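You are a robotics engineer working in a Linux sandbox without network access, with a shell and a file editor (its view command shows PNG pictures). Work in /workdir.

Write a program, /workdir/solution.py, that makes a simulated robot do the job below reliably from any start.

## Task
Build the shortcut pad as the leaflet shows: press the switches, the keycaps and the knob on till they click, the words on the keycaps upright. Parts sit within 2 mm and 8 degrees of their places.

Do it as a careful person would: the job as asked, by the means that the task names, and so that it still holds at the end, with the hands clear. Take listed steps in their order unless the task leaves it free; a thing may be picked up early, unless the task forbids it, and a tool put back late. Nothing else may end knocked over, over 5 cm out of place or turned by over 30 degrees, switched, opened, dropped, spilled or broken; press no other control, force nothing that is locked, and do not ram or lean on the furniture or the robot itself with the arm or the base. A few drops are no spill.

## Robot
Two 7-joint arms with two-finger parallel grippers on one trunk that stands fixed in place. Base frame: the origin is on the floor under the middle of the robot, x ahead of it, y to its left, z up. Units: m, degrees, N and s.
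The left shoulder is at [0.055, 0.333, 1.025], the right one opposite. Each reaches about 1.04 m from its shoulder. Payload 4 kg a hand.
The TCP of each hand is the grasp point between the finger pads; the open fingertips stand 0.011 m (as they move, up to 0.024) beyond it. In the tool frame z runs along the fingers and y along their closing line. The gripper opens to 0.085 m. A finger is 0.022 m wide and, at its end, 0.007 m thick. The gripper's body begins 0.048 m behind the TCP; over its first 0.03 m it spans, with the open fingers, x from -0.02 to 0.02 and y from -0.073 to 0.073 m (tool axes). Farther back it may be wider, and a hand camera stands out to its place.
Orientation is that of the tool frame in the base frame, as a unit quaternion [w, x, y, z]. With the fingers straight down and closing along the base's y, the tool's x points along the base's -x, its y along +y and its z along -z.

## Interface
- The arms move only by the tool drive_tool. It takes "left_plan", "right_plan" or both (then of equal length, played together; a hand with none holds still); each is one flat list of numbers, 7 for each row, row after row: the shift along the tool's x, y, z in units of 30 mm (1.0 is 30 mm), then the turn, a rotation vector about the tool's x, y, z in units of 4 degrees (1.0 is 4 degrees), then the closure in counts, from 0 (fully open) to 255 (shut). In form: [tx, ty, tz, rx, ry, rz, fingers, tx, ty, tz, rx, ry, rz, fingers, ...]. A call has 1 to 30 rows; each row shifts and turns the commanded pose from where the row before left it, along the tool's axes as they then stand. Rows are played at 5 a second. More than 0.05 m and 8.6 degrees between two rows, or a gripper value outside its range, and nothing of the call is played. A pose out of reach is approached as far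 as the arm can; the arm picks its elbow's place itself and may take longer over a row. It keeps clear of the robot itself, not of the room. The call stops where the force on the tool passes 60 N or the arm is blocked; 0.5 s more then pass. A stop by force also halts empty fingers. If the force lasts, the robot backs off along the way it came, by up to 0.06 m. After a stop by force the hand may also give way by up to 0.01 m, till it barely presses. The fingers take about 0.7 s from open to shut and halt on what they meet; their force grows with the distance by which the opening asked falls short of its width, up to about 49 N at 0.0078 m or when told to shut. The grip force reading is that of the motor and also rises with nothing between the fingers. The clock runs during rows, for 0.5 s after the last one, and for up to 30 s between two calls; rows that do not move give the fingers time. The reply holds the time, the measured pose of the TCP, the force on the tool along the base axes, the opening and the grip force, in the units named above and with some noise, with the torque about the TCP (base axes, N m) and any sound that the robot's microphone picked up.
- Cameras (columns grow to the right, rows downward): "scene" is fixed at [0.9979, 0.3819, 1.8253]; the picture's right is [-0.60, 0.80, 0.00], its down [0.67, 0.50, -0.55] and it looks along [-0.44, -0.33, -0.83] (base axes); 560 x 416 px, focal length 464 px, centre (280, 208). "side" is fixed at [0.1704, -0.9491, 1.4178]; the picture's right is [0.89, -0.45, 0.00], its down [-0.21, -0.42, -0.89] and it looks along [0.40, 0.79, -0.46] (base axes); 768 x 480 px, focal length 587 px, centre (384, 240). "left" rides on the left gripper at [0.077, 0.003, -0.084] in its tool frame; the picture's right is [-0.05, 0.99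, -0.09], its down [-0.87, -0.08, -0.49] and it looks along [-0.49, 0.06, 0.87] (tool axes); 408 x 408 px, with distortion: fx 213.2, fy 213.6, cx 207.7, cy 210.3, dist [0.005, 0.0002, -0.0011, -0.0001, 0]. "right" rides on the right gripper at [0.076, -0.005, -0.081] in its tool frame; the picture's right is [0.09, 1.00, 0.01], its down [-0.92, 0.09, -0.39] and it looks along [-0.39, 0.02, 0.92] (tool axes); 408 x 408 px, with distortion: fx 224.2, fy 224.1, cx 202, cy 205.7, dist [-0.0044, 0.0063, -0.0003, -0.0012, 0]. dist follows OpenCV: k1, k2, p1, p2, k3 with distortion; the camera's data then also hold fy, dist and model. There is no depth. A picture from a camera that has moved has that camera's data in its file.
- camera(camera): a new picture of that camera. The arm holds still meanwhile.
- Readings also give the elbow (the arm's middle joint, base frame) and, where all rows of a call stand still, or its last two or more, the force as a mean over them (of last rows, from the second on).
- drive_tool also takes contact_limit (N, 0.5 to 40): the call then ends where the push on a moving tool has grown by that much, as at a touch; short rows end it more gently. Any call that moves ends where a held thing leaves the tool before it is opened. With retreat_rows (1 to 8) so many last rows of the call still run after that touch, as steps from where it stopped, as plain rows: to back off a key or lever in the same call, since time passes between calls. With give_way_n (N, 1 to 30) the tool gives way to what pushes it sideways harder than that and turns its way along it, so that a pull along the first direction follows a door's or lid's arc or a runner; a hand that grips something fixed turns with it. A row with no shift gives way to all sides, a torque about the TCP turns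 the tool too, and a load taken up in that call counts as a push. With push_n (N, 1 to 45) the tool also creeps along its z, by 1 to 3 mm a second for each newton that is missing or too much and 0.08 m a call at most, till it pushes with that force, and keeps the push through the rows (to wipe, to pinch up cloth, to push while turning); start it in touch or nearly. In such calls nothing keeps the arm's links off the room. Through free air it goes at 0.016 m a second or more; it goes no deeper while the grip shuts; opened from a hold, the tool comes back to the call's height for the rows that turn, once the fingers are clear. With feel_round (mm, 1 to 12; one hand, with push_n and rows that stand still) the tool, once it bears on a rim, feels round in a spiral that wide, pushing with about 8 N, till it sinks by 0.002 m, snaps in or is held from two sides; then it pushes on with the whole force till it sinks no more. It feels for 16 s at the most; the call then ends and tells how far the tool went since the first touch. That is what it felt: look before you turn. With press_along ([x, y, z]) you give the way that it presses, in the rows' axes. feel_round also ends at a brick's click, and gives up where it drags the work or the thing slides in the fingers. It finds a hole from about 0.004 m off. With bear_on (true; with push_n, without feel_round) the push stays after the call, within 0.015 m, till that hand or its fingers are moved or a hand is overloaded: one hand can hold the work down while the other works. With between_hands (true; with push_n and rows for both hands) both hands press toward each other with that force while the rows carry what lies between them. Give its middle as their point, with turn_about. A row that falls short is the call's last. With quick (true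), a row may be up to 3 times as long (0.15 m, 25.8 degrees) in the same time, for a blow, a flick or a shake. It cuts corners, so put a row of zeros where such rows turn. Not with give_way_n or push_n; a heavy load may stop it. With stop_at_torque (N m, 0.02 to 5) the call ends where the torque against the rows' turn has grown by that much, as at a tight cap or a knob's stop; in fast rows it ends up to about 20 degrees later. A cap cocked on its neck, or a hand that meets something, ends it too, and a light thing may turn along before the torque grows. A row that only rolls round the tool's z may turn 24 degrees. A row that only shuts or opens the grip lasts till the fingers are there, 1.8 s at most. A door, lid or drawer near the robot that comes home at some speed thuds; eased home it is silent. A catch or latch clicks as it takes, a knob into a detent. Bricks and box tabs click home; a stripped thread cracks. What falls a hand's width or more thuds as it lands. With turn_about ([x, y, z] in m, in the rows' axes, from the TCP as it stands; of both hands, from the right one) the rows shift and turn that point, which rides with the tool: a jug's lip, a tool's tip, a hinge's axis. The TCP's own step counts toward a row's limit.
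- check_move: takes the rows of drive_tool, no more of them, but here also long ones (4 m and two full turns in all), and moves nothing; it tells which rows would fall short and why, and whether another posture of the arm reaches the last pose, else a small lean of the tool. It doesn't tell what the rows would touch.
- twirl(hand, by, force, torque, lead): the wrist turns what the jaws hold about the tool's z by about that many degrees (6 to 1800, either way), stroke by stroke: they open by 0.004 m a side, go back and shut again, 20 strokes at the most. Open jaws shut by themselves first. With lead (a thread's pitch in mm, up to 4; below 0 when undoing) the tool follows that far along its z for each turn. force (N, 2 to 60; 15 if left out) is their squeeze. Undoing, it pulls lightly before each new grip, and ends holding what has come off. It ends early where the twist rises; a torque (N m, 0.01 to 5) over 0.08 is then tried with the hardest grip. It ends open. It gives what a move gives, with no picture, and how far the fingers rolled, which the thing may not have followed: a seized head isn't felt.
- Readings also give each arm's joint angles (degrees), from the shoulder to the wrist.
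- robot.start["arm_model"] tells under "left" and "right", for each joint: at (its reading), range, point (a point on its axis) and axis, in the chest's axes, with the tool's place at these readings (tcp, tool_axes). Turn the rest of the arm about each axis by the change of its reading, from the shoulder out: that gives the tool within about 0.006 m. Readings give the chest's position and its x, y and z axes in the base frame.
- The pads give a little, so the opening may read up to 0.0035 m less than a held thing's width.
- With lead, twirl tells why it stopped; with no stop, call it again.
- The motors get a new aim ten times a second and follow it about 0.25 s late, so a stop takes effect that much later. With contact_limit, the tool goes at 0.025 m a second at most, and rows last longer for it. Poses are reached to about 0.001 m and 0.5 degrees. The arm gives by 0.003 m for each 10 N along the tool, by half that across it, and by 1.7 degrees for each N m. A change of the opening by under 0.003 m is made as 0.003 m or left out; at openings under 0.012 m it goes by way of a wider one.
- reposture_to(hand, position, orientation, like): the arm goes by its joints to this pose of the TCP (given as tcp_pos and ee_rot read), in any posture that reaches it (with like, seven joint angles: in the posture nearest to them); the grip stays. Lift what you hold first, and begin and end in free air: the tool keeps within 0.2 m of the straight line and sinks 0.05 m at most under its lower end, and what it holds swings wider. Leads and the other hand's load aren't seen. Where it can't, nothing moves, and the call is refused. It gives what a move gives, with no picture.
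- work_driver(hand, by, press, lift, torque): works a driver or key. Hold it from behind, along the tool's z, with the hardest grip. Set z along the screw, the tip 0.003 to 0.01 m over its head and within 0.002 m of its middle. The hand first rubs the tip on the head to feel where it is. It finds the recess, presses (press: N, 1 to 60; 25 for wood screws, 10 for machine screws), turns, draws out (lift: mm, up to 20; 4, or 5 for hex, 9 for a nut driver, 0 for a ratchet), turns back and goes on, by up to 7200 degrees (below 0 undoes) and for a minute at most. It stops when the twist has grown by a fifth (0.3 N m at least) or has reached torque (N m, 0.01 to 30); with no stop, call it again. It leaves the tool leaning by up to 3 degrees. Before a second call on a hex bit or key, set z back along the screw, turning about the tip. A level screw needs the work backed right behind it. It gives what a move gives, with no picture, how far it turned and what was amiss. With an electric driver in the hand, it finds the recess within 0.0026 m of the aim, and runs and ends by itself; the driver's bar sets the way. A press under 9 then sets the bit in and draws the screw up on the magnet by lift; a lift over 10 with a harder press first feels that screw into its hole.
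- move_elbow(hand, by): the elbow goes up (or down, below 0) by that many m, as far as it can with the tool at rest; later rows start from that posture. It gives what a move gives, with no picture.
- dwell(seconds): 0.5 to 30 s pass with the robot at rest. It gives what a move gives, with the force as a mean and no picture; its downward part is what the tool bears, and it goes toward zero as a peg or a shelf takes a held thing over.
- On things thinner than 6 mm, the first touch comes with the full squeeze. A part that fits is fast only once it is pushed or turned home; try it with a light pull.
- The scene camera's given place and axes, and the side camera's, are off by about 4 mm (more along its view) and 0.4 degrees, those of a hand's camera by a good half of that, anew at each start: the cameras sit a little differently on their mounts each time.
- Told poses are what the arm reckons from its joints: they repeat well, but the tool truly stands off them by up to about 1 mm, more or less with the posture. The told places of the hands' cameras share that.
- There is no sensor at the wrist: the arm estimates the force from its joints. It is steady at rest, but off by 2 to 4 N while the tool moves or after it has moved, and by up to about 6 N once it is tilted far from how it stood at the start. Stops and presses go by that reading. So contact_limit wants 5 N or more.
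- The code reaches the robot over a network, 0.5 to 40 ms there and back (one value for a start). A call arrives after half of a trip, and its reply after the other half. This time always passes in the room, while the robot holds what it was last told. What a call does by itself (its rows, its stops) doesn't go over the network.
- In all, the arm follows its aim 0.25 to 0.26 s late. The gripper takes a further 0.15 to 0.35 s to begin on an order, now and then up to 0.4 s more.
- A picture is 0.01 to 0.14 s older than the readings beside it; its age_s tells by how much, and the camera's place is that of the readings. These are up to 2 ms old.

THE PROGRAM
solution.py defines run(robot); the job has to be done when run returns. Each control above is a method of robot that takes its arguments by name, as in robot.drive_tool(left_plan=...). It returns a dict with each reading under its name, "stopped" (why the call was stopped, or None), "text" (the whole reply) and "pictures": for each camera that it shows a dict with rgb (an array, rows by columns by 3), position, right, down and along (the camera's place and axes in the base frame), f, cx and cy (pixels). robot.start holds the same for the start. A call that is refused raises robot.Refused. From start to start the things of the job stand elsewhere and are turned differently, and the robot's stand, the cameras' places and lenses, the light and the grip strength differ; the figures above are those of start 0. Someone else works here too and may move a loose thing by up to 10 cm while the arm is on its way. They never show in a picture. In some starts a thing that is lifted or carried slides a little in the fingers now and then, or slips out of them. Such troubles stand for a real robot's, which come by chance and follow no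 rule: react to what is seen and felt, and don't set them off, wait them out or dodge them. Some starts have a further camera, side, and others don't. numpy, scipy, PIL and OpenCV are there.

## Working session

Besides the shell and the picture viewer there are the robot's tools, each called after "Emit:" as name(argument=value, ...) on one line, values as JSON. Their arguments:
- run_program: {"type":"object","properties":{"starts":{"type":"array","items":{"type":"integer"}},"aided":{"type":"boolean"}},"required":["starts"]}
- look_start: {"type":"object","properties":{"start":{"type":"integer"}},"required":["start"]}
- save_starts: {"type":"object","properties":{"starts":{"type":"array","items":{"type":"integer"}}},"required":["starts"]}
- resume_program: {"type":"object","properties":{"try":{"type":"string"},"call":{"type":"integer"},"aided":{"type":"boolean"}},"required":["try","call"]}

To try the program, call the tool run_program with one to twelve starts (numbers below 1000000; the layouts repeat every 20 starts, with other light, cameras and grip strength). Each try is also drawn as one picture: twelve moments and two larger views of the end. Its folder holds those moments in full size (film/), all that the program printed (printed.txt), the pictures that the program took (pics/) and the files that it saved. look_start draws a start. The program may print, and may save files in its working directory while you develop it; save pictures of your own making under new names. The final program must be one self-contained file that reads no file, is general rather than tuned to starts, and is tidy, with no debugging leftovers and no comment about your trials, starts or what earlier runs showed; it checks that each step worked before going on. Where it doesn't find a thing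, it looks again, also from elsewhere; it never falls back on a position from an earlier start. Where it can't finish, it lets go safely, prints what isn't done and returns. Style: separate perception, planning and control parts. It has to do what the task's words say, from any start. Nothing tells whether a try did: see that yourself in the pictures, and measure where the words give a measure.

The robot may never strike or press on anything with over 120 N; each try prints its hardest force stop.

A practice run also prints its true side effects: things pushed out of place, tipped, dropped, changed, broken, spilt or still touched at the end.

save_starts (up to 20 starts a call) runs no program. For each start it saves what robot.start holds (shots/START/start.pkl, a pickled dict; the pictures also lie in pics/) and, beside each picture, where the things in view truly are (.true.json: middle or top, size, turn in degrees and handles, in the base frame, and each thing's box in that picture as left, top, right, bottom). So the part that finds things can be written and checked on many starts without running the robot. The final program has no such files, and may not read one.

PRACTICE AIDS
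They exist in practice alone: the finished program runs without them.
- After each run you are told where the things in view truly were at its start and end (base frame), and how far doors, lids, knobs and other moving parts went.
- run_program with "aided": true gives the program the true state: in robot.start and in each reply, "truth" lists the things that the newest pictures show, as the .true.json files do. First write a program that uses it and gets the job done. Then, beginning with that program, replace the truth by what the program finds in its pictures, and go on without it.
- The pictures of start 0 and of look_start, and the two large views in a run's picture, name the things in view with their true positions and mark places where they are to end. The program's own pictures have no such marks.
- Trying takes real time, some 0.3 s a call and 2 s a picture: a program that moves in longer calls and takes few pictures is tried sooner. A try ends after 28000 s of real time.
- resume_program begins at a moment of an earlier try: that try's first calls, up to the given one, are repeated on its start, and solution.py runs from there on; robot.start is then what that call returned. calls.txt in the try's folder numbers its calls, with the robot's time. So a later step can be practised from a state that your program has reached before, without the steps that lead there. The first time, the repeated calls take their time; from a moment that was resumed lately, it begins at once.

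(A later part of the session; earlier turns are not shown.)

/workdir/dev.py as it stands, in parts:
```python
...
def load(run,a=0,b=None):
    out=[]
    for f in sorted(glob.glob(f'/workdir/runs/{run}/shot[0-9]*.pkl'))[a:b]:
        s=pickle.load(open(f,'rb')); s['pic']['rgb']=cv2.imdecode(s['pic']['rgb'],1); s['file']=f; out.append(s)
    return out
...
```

```bash
cd /workdir && grep . runs/042*/printed.txt; for s in 75414 77416; do ls runs/042_start$s runs/042_start$s/film; ls runs/042_start$s/pics | grep png | head -40; head -30 runs/042_start$s/calls.txt | cut -c1-200; done
```

```text
runs/042_start71410/printed.txt:All the parts are pressed on.
runs/042_start72411/printed.txt:All the parts are pressed on.
runs/042_start73412/printed.txt:All the parts are pressed on.
runs/042_start74413/printed.txt:All the parts are pressed on.
runs/042_start75414/printed.txt:All the parts are pressed on.
runs/042_start76415/printed.txt:All the parts are pressed on.
runs/042_start77416/printed.txt:All the parts are pressed on.
runs/042_start78417/printed.txt:All the parts are pressed on.
runs/042_start79418/printed.txt:All the parts are pressed on.
runs/042_start80419/printed.txt:All the parts are pressed on.
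runs/042_start75414:
calls.txt
film
film.png
pics
printed.txt
solution.py

runs/042_start75414/film:
00_0s.png
01_28s.png
02_67s.png
03_93s.png
04_120s.png
05_168s.png
06_213s.png
07_296s.png
08_366s.png
09_458s.png
10_637s.png
11_688s.png
000_left.png
000_right.png
000_scene.png
000_side.png
016_right.png
018_right.png
021_right.png
023_right.png
026_right.png
028_right.png
032_right.png
034_right.png
044_right.png
046_right.png
049_right.png
051_right.png
053_right.png
056_right.png
059_right.png
070_right.png
087_right.png
089_right.png
099_right.png
109_right.png
111_right.png
123_right.png
134_right.png
136_right.png
147_right.png
164_right.png
166_right.png
176_right.png
191_right.png
194_right.png
205_right.png
218_right.png
227_left.png
229_left.png
232_left.png
235_left.png
1 5.0 s drive_tool
2 6.8 s drive_tool
3 8.7 s reposture_to
4 10.8 s drive_tool
5 15.2 s drive_tool
6 17.7 s drive_tool
7 20.0 s reposture_to
8 22.2 s drive_tool
9 25.9 s drive_tool
10 27.9 s reposture_to
11 29.8 s drive_tool
12 29.8 s camera
13 31.8 s drive_tool
14 31.8 s camera
15 33.4 s drive_tool
16 33.4 s camera
17 35.5 s drive_tool
18 35.6 s camera
19 38.9 s drive_tool
20 39.0 s camera
21 42.3 s drive_tool
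22 42.4 s camera
23 48.9 s drive_tool
24 50.6 s drive_tool
25 50.7 s camera
26 53.4 s drive_tool
27 53.5 s camera
28 55.0 s drive_tool
29 56.9 s drive_tool
30 58.5 s drive_tool
runs/042_start77416:
calls.txt
film
film.png
pics
printed.txt
solution.py

runs/042_start77416/film:
00_0s.png
01_30s.png
02_67s.png
03_97s.png
04_125s.png
05_159s.png
06_221s.png
07_274s.png
08_341s.png
09_422s.png
10_587s.png
11_674s.png
000_left.png
000_right.png
000_scene.png
000_side.png
014_left.png
017_left.png
019_left.png
021_left.png
024_left.png
028_left.png
031_left.png
033_left.png
043_left.png
053_right.png
056_right.png
058_right.png
062_right.png
064_right.png
072_right.png
074_right.png
076_right.png
078_right.png
081_right.png
083_right.png
086_right.png
098_left.png
100_left.png
110_left.png
120_left.png
122_left.png
132_left.png
147_left.png
149_left.png
158_left.png
174_left.png
176_left.png
187_left.png
197_left.png
200_left.png
202_left.png
1 4.3 s drive_tool
2 6.7 s drive_tool
3 8.5 s reposture_to
4 10.8 s drive_tool
5 15.6 s drive_tool
6 17.6 s drive_tool
7 19.5 s drive_tool
8 23.5 s drive_tool
9 25.7 s reposture_to
10 28.0 s drive_tool
11 28.0 s camera
12 29.9 s drive_tool
13 29.9 s camera
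14 31.6 s drive_tool
15 31.6 s camera
16 33.5 s drive_tool
17 33.5 s camera
18 36.9 s drive_tool
19 36.9 s camera
20 43.4 s drive_tool
21 45.1 s drive_tool
22 45.1 s camera
23 48.5 s drive_tool
24 48.5 s camera
25 51.2 s drive_tool
26 51.2 s camera
27 53.0 s drive_tool
28 54.8 s drive_tool
29 56.3 s drive_tool
30 57.2 s drive_tool
```

View /workdir/runs/042_start75414/film.png

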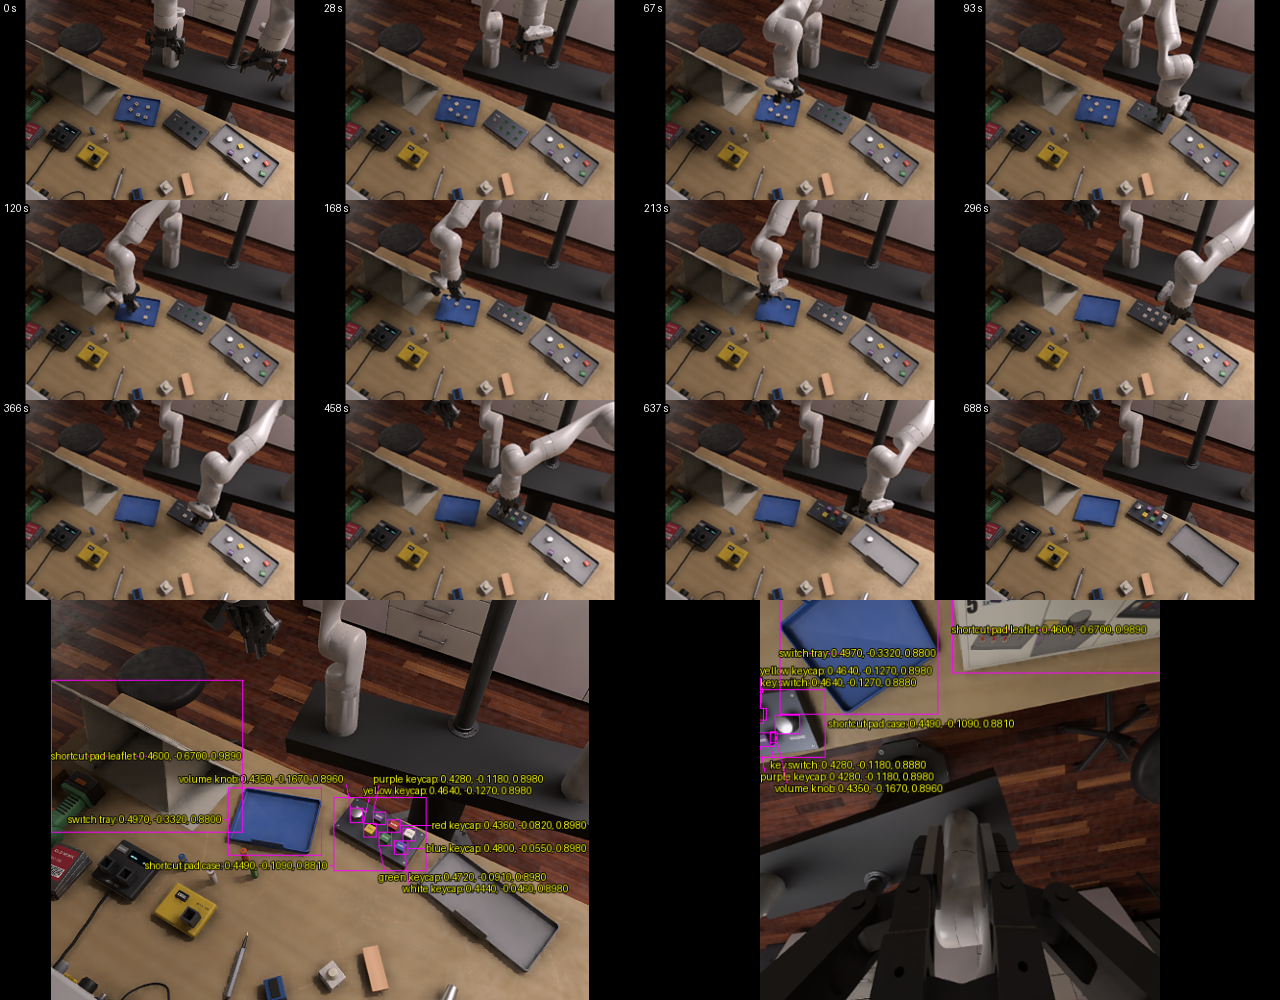

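View /workdir/runs/042_start77416/film.png

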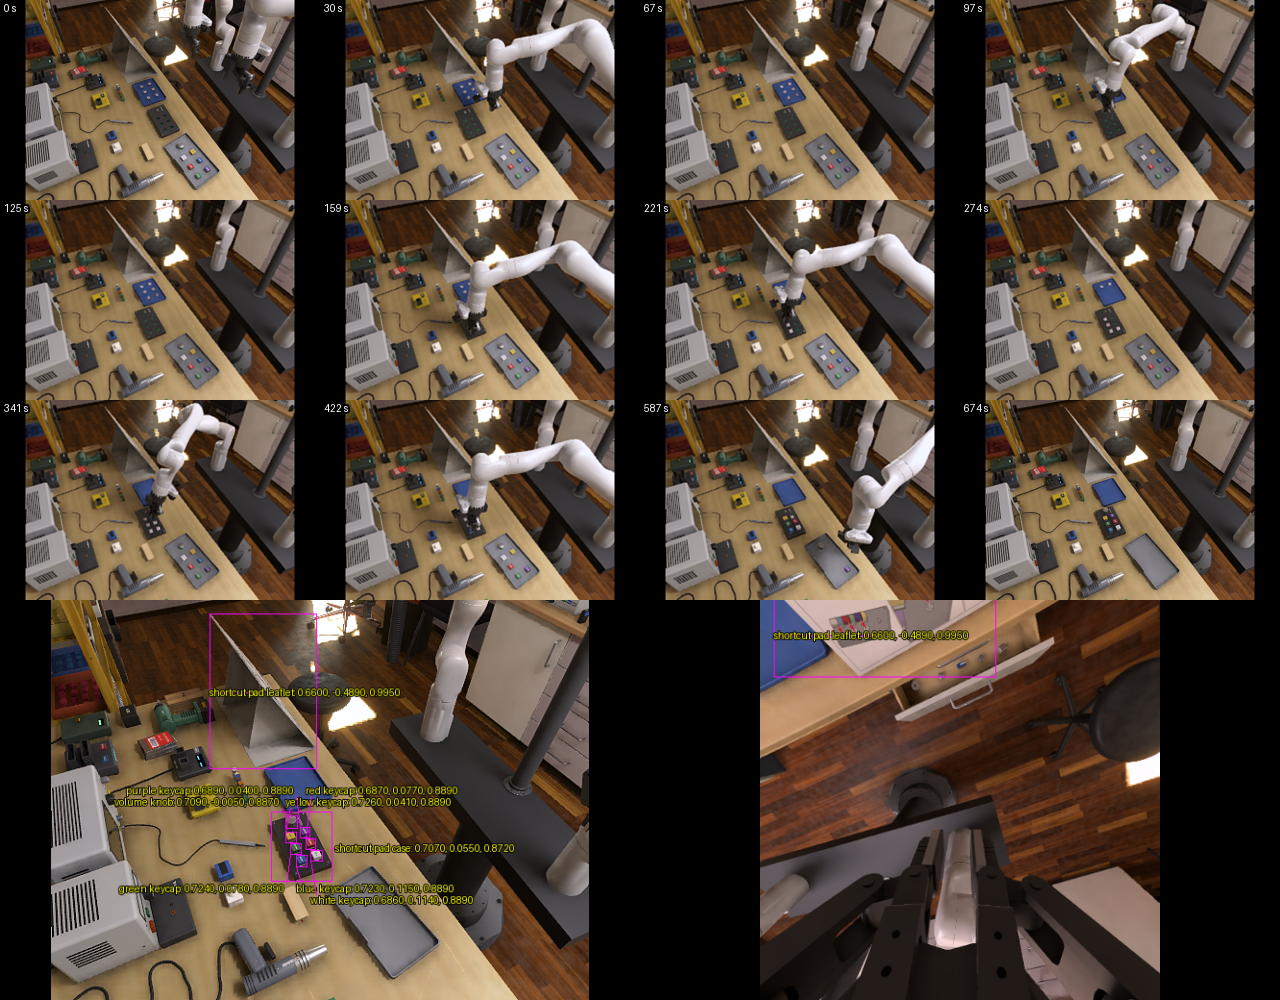

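```bash
cd /workdir && cat > /tmp/m.py <<'E'
import json,glob,os
from PIL import Image, ImageDraw
for s,lim in (("75414",60),("77416",100)):
    d=f"runs/042_start{s}/pics"
    fs=[f for f in sorted(glob.glob(d+"/*.png")) if 0<int(os.path.basename(f)[:3])<=lim][:24]
    W=260
    sheet=Image.new("RGB",(W*6,W*((len(fs)+5)//6)))
    for i,f in enumerate(fs):
        im=Image.open(f).convert("RGB").resize((W,W))
        j=f[:-4]+".json"
        p=json.load(open(j)).get("position") if os.path.exists(j) else None
        ImageDraw.Draw(im).text((3,3),os.path.basename(f)+" "+(str([round(v,3) for v in p]) if p else ""),fill=(255,255,0))
        sheet.paste(im,(W*(i%6),W*(i//6)))
    sheet.save(f"/tmp/sheet_{s}.png")
E
python3 /tmp/m.py; sed -n 28,75p runs/042_start77416/calls.txt | tr '\n' ';'
cat > /tmp/e.py <<'E'
import numpy as np
R={
71410:([.552,-.071,.869,-74],[[.553,-.008,.886,-74],[.563,-.043,.886,-74],[.573,-.079,.886,-74],[.517,-.018,.886,-74],[.527,-.054,.886,-74],[.538,-.089,.886,-74],[.568,-.128,.883,0]]),
72411:([.666,-.126,.881,-112],[[.706,-.078,.898,-112],[.692,-.112,.898,-112],[.678,-.146,.898,-112],[.672,-.064,.898,-112],[.658,-.098,.898,-112],[.644,-.133,.898,-112],[.644,-.182,.896,0]]),
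73412:([.57,-.243,.884,-130],[[.623,-.209,.901,-130],[.599,-.237,.901,-130],[.575,-.265,.901,-130],[.595,-.185,.901,-130],[.571,-.213,.901,-130],[.547,-.241,.901,-130],[.531,-.288,.899,0]]),
74413:([.623,-.023,.876,-74],[[.624,.04,.893,-74],[.634,.004,.893,-74],[.645,-.031,.893,-74],[.589,.03,.893,-75],[.599,-.006,.893,-74],[.609,-.041,.893,-74],[.639,-.081,.89,0]]),
75414:([.449,-.109,.881,-103],[[.48,-.055,.898,-102],[.472,-.091,.898,-104],[.464,-.127,.898,-104],[.444,-.046,.898,-102],[.436,-.082,.898,-103],[.428,-.118,.898,-103],[.435,-.167,.896,0]]),
76415:([.61,-.203,.88,-118],[[.654,-.159,.898,-118],[.637,-.192,.898,-118],[.619,-.224,.898,-118],[.621,-.142,.898,-118],[.604,-.174,.898,-117],[.587,-.207,.898,-118],[.581,-.256,.895,0]]),
77416:([.707,.055,.872,-88],[[.723,.115,.889,-88],[.724,.078,.889,-88],[.726,.041,.889,-89],[.686,.114,.889,-88],[.687,.077,.889,-89],[.689,.04,.889,-88],[.709,-.005,.887,0]]),
78417:([.583,.088,.868,-80],[[.591,.15,.885,-76],[.597,.113,.885,-80],[.604,.077,.885,-80],[.554,.143,.885,-80],[.561,.107,.885,-80],[.567,.071,.885,-80],[.594,.029,.883,0]]),
79418:([.544,-.005,.867,-76],[[.547,.058,.885,-76],[.556,.022,.885,-77],[.565,-.014,.885,-77],[.512,.049,.885,-76],[.52,.013,.885,-76],[.529,-.023,.885,-76],[.558,-.063,.882,0]]),
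80419:([.592,-.053,.87,-107],[[.627,-.001,.887,-107],[.616,-.037,.887,-108],[.605,-.072,.887,-107],[.592,.01,.887,-107],[.581,-.026,.887,-108],[.57,-.061,.887,-107],[.574,-.11,.884,0]]),
}
L={}
for s,(c,p) in R.items():
    c=np.array(c);p=np.array(p);a=np.radians(c[3]);M=np.array([[np.cos(a),np.sin(a),0],[-np.sin(a),np.cos(a),0],[0,0,1]])
    L[s]=(p[:,:3]-c[:3])@M.T*1000
med=np.median(list(L.values()),axis=0);print();print(med.round(1))
for s in L: print(s,"max off mm",np.linalg.norm(L[s]-med,axis=1).max().round(1),"max cap turn",np.abs(np.array(R[s][1])[:6,3]-R[s][0][3]).max())
E
python3 /tmp/e.py
```

```text
28 54.8 s drive_tool;29 56.3 s drive_tool;30 57.2 s drive_tool;31 58.9 s drive_tool;32 59.8 s drive_tool;33 60.9 s drive_tool;34 60.9 s camera;35 62.1 s drive_tool;36 64.7 s drive_tool;37 67.2 s drive_tool;38 70.0 s reposture_to;39 73.2 s drive_tool;40 75.3 s reposture_to;41 78.0 s drive_tool;42 78.0 s camera;43 81.4 s drive_tool;44 81.4 s camera;45 84.7 s drive_tool;46 84.7 s camera;47 91.2 s drive_tool;48 93.0 s drive_tool;49 93.0 s camera;50 95.7 s drive_tool;51 95.7 s camera;52 97.4 s drive_tool;53 99.2 s drive_tool;54 100.8 s drive_tool;55 101.8 s drive_tool;56 103.3 s drive_tool;57 103.3 s camera;58 105.2 s drive_tool;59 105.2 s camera;60 106.7 s drive_tool;61 106.7 s camera;62 108.6 s drive_tool;63 108.6 s camera;64 110.6 s drive_tool;65 110.6 s camera;66 111.9 s drive_tool;67 111.9 s camera;68 117.9 s drive_tool;69 118.0 s camera;70 119.1 s drive_tool;71 122.2 s drive_tool;72 125.4 s drive_tool;73 126.3 s drive_tool;74 127.2 s drive_tool;75 129.2 s reposture_to;
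[[-59.8  18.3  17. ]
 [-22.7  18.3  17. ]
 [ 14.1  18.3  17. ]
 [-60.2 -18.7  17. ]
 [-23.  -18.6  17. ]
 [ 13.9 -18.5  17. ]
 [ 59.9  -0.5  15. ]]
71410 max off mm 1.2 max cap turn 0.0
72411 max off mm 1.1 max cap turn 0.0
73412 max off mm 0.8 max cap turn 0.0
74413 max off mm 1.0 max cap turn 1.0
75414 max off mm 0.4 max cap turn 1.0
76415 max off mm 1.6 max cap turn 1.0
77416 max off mm 0.7 max cap turn 1.0
78417 max off mm 1.1 max cap turn 4.0
79418 max off mm 1.2 max cap turn 1.0
80419 max off mm 1.0 max cap turn 1.0
```

View /tmp/sheet_75414.png

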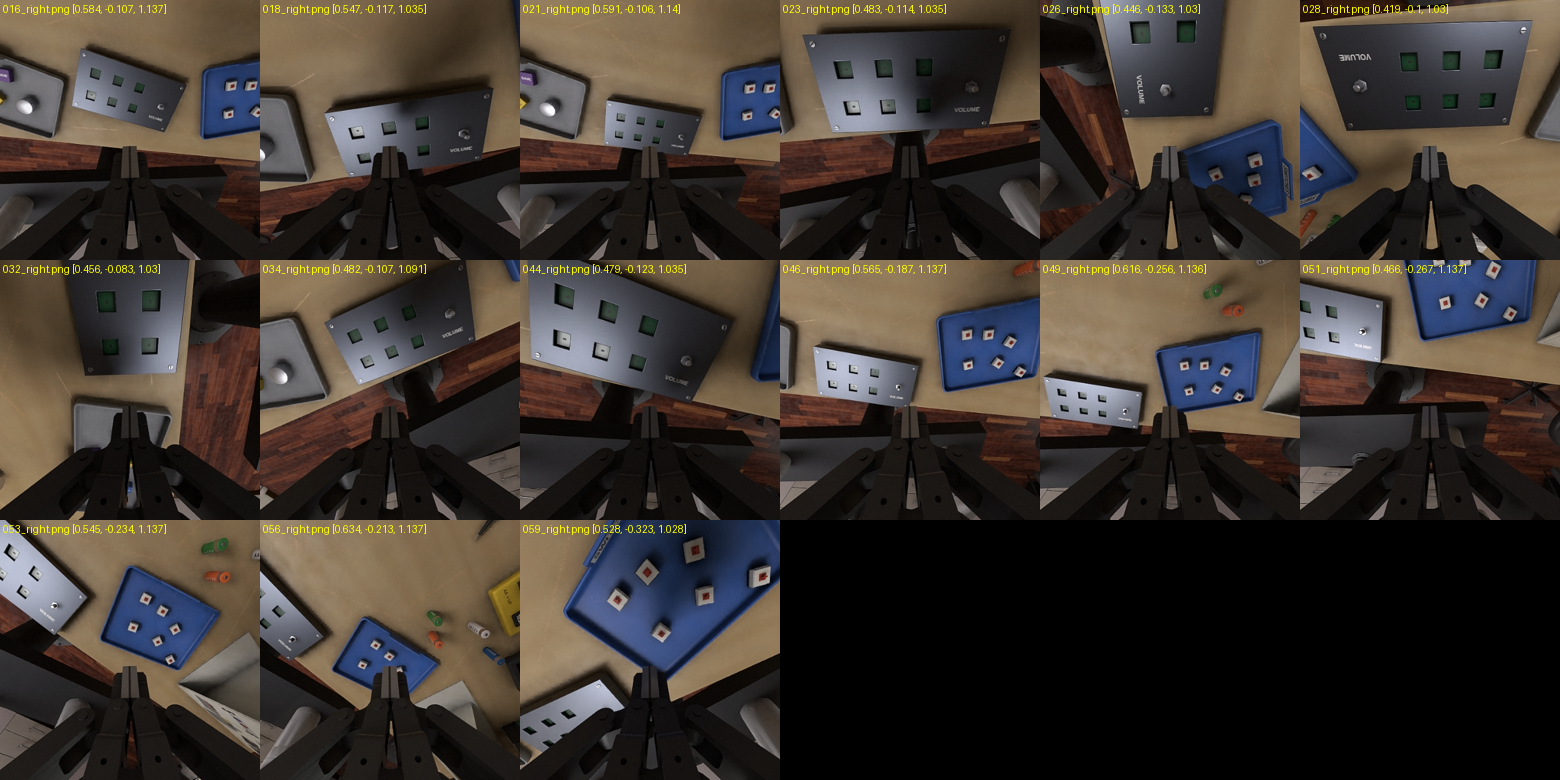

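View /tmp/sheet_77416.png

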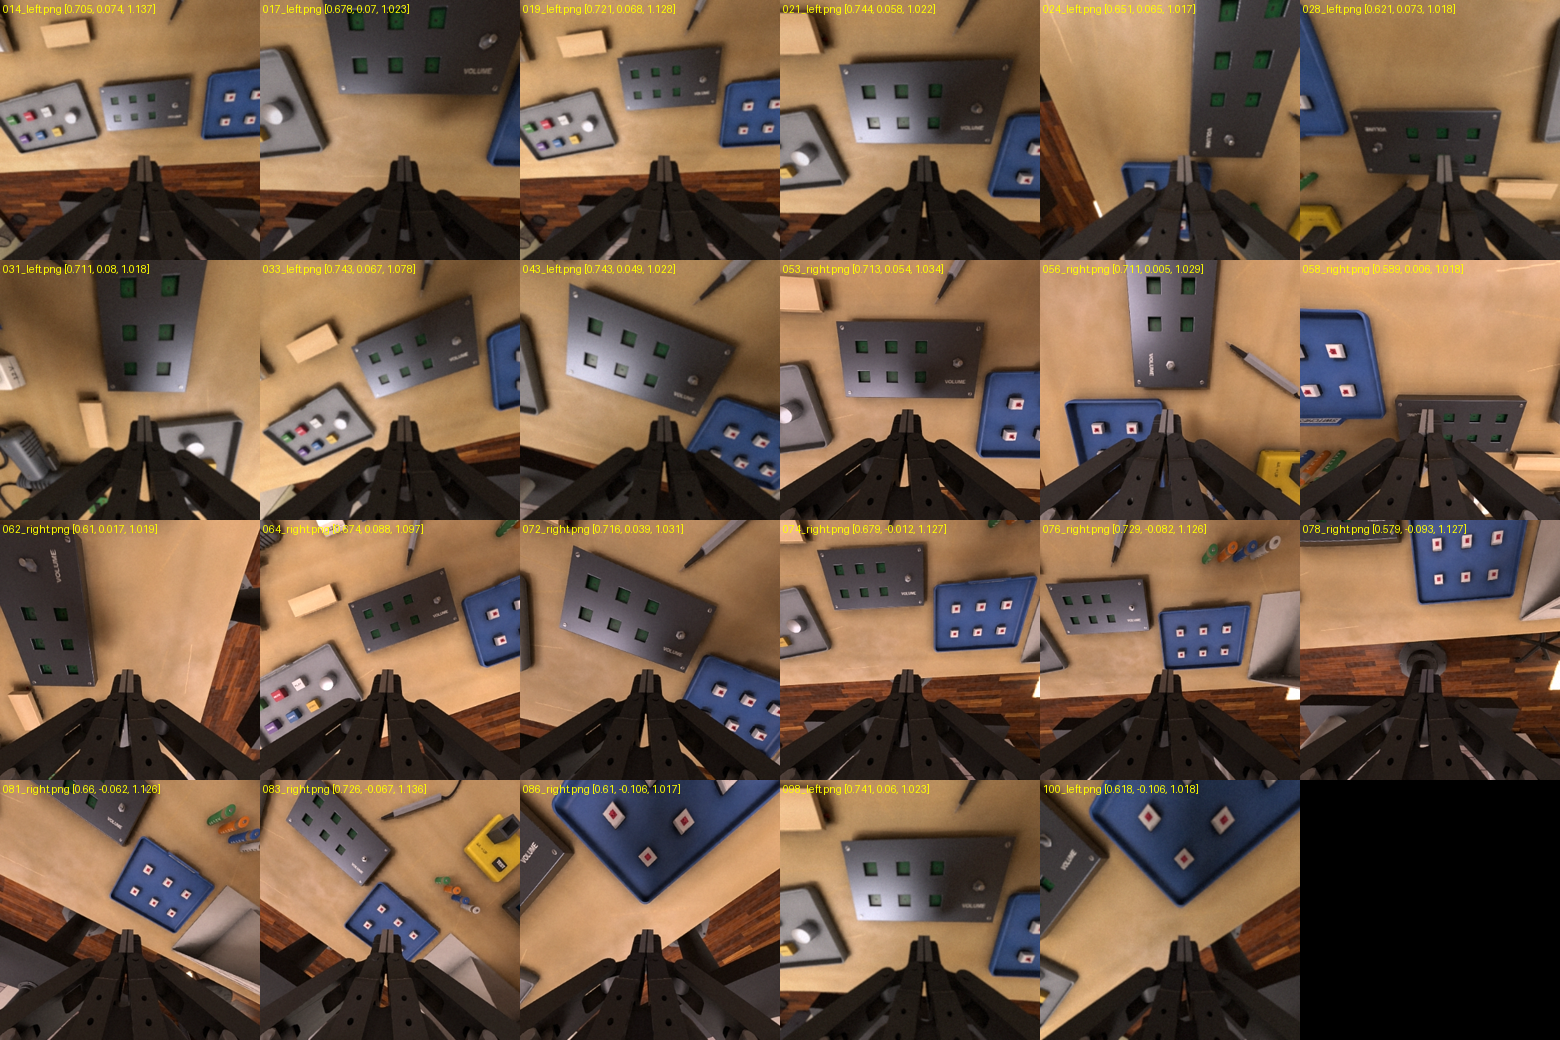

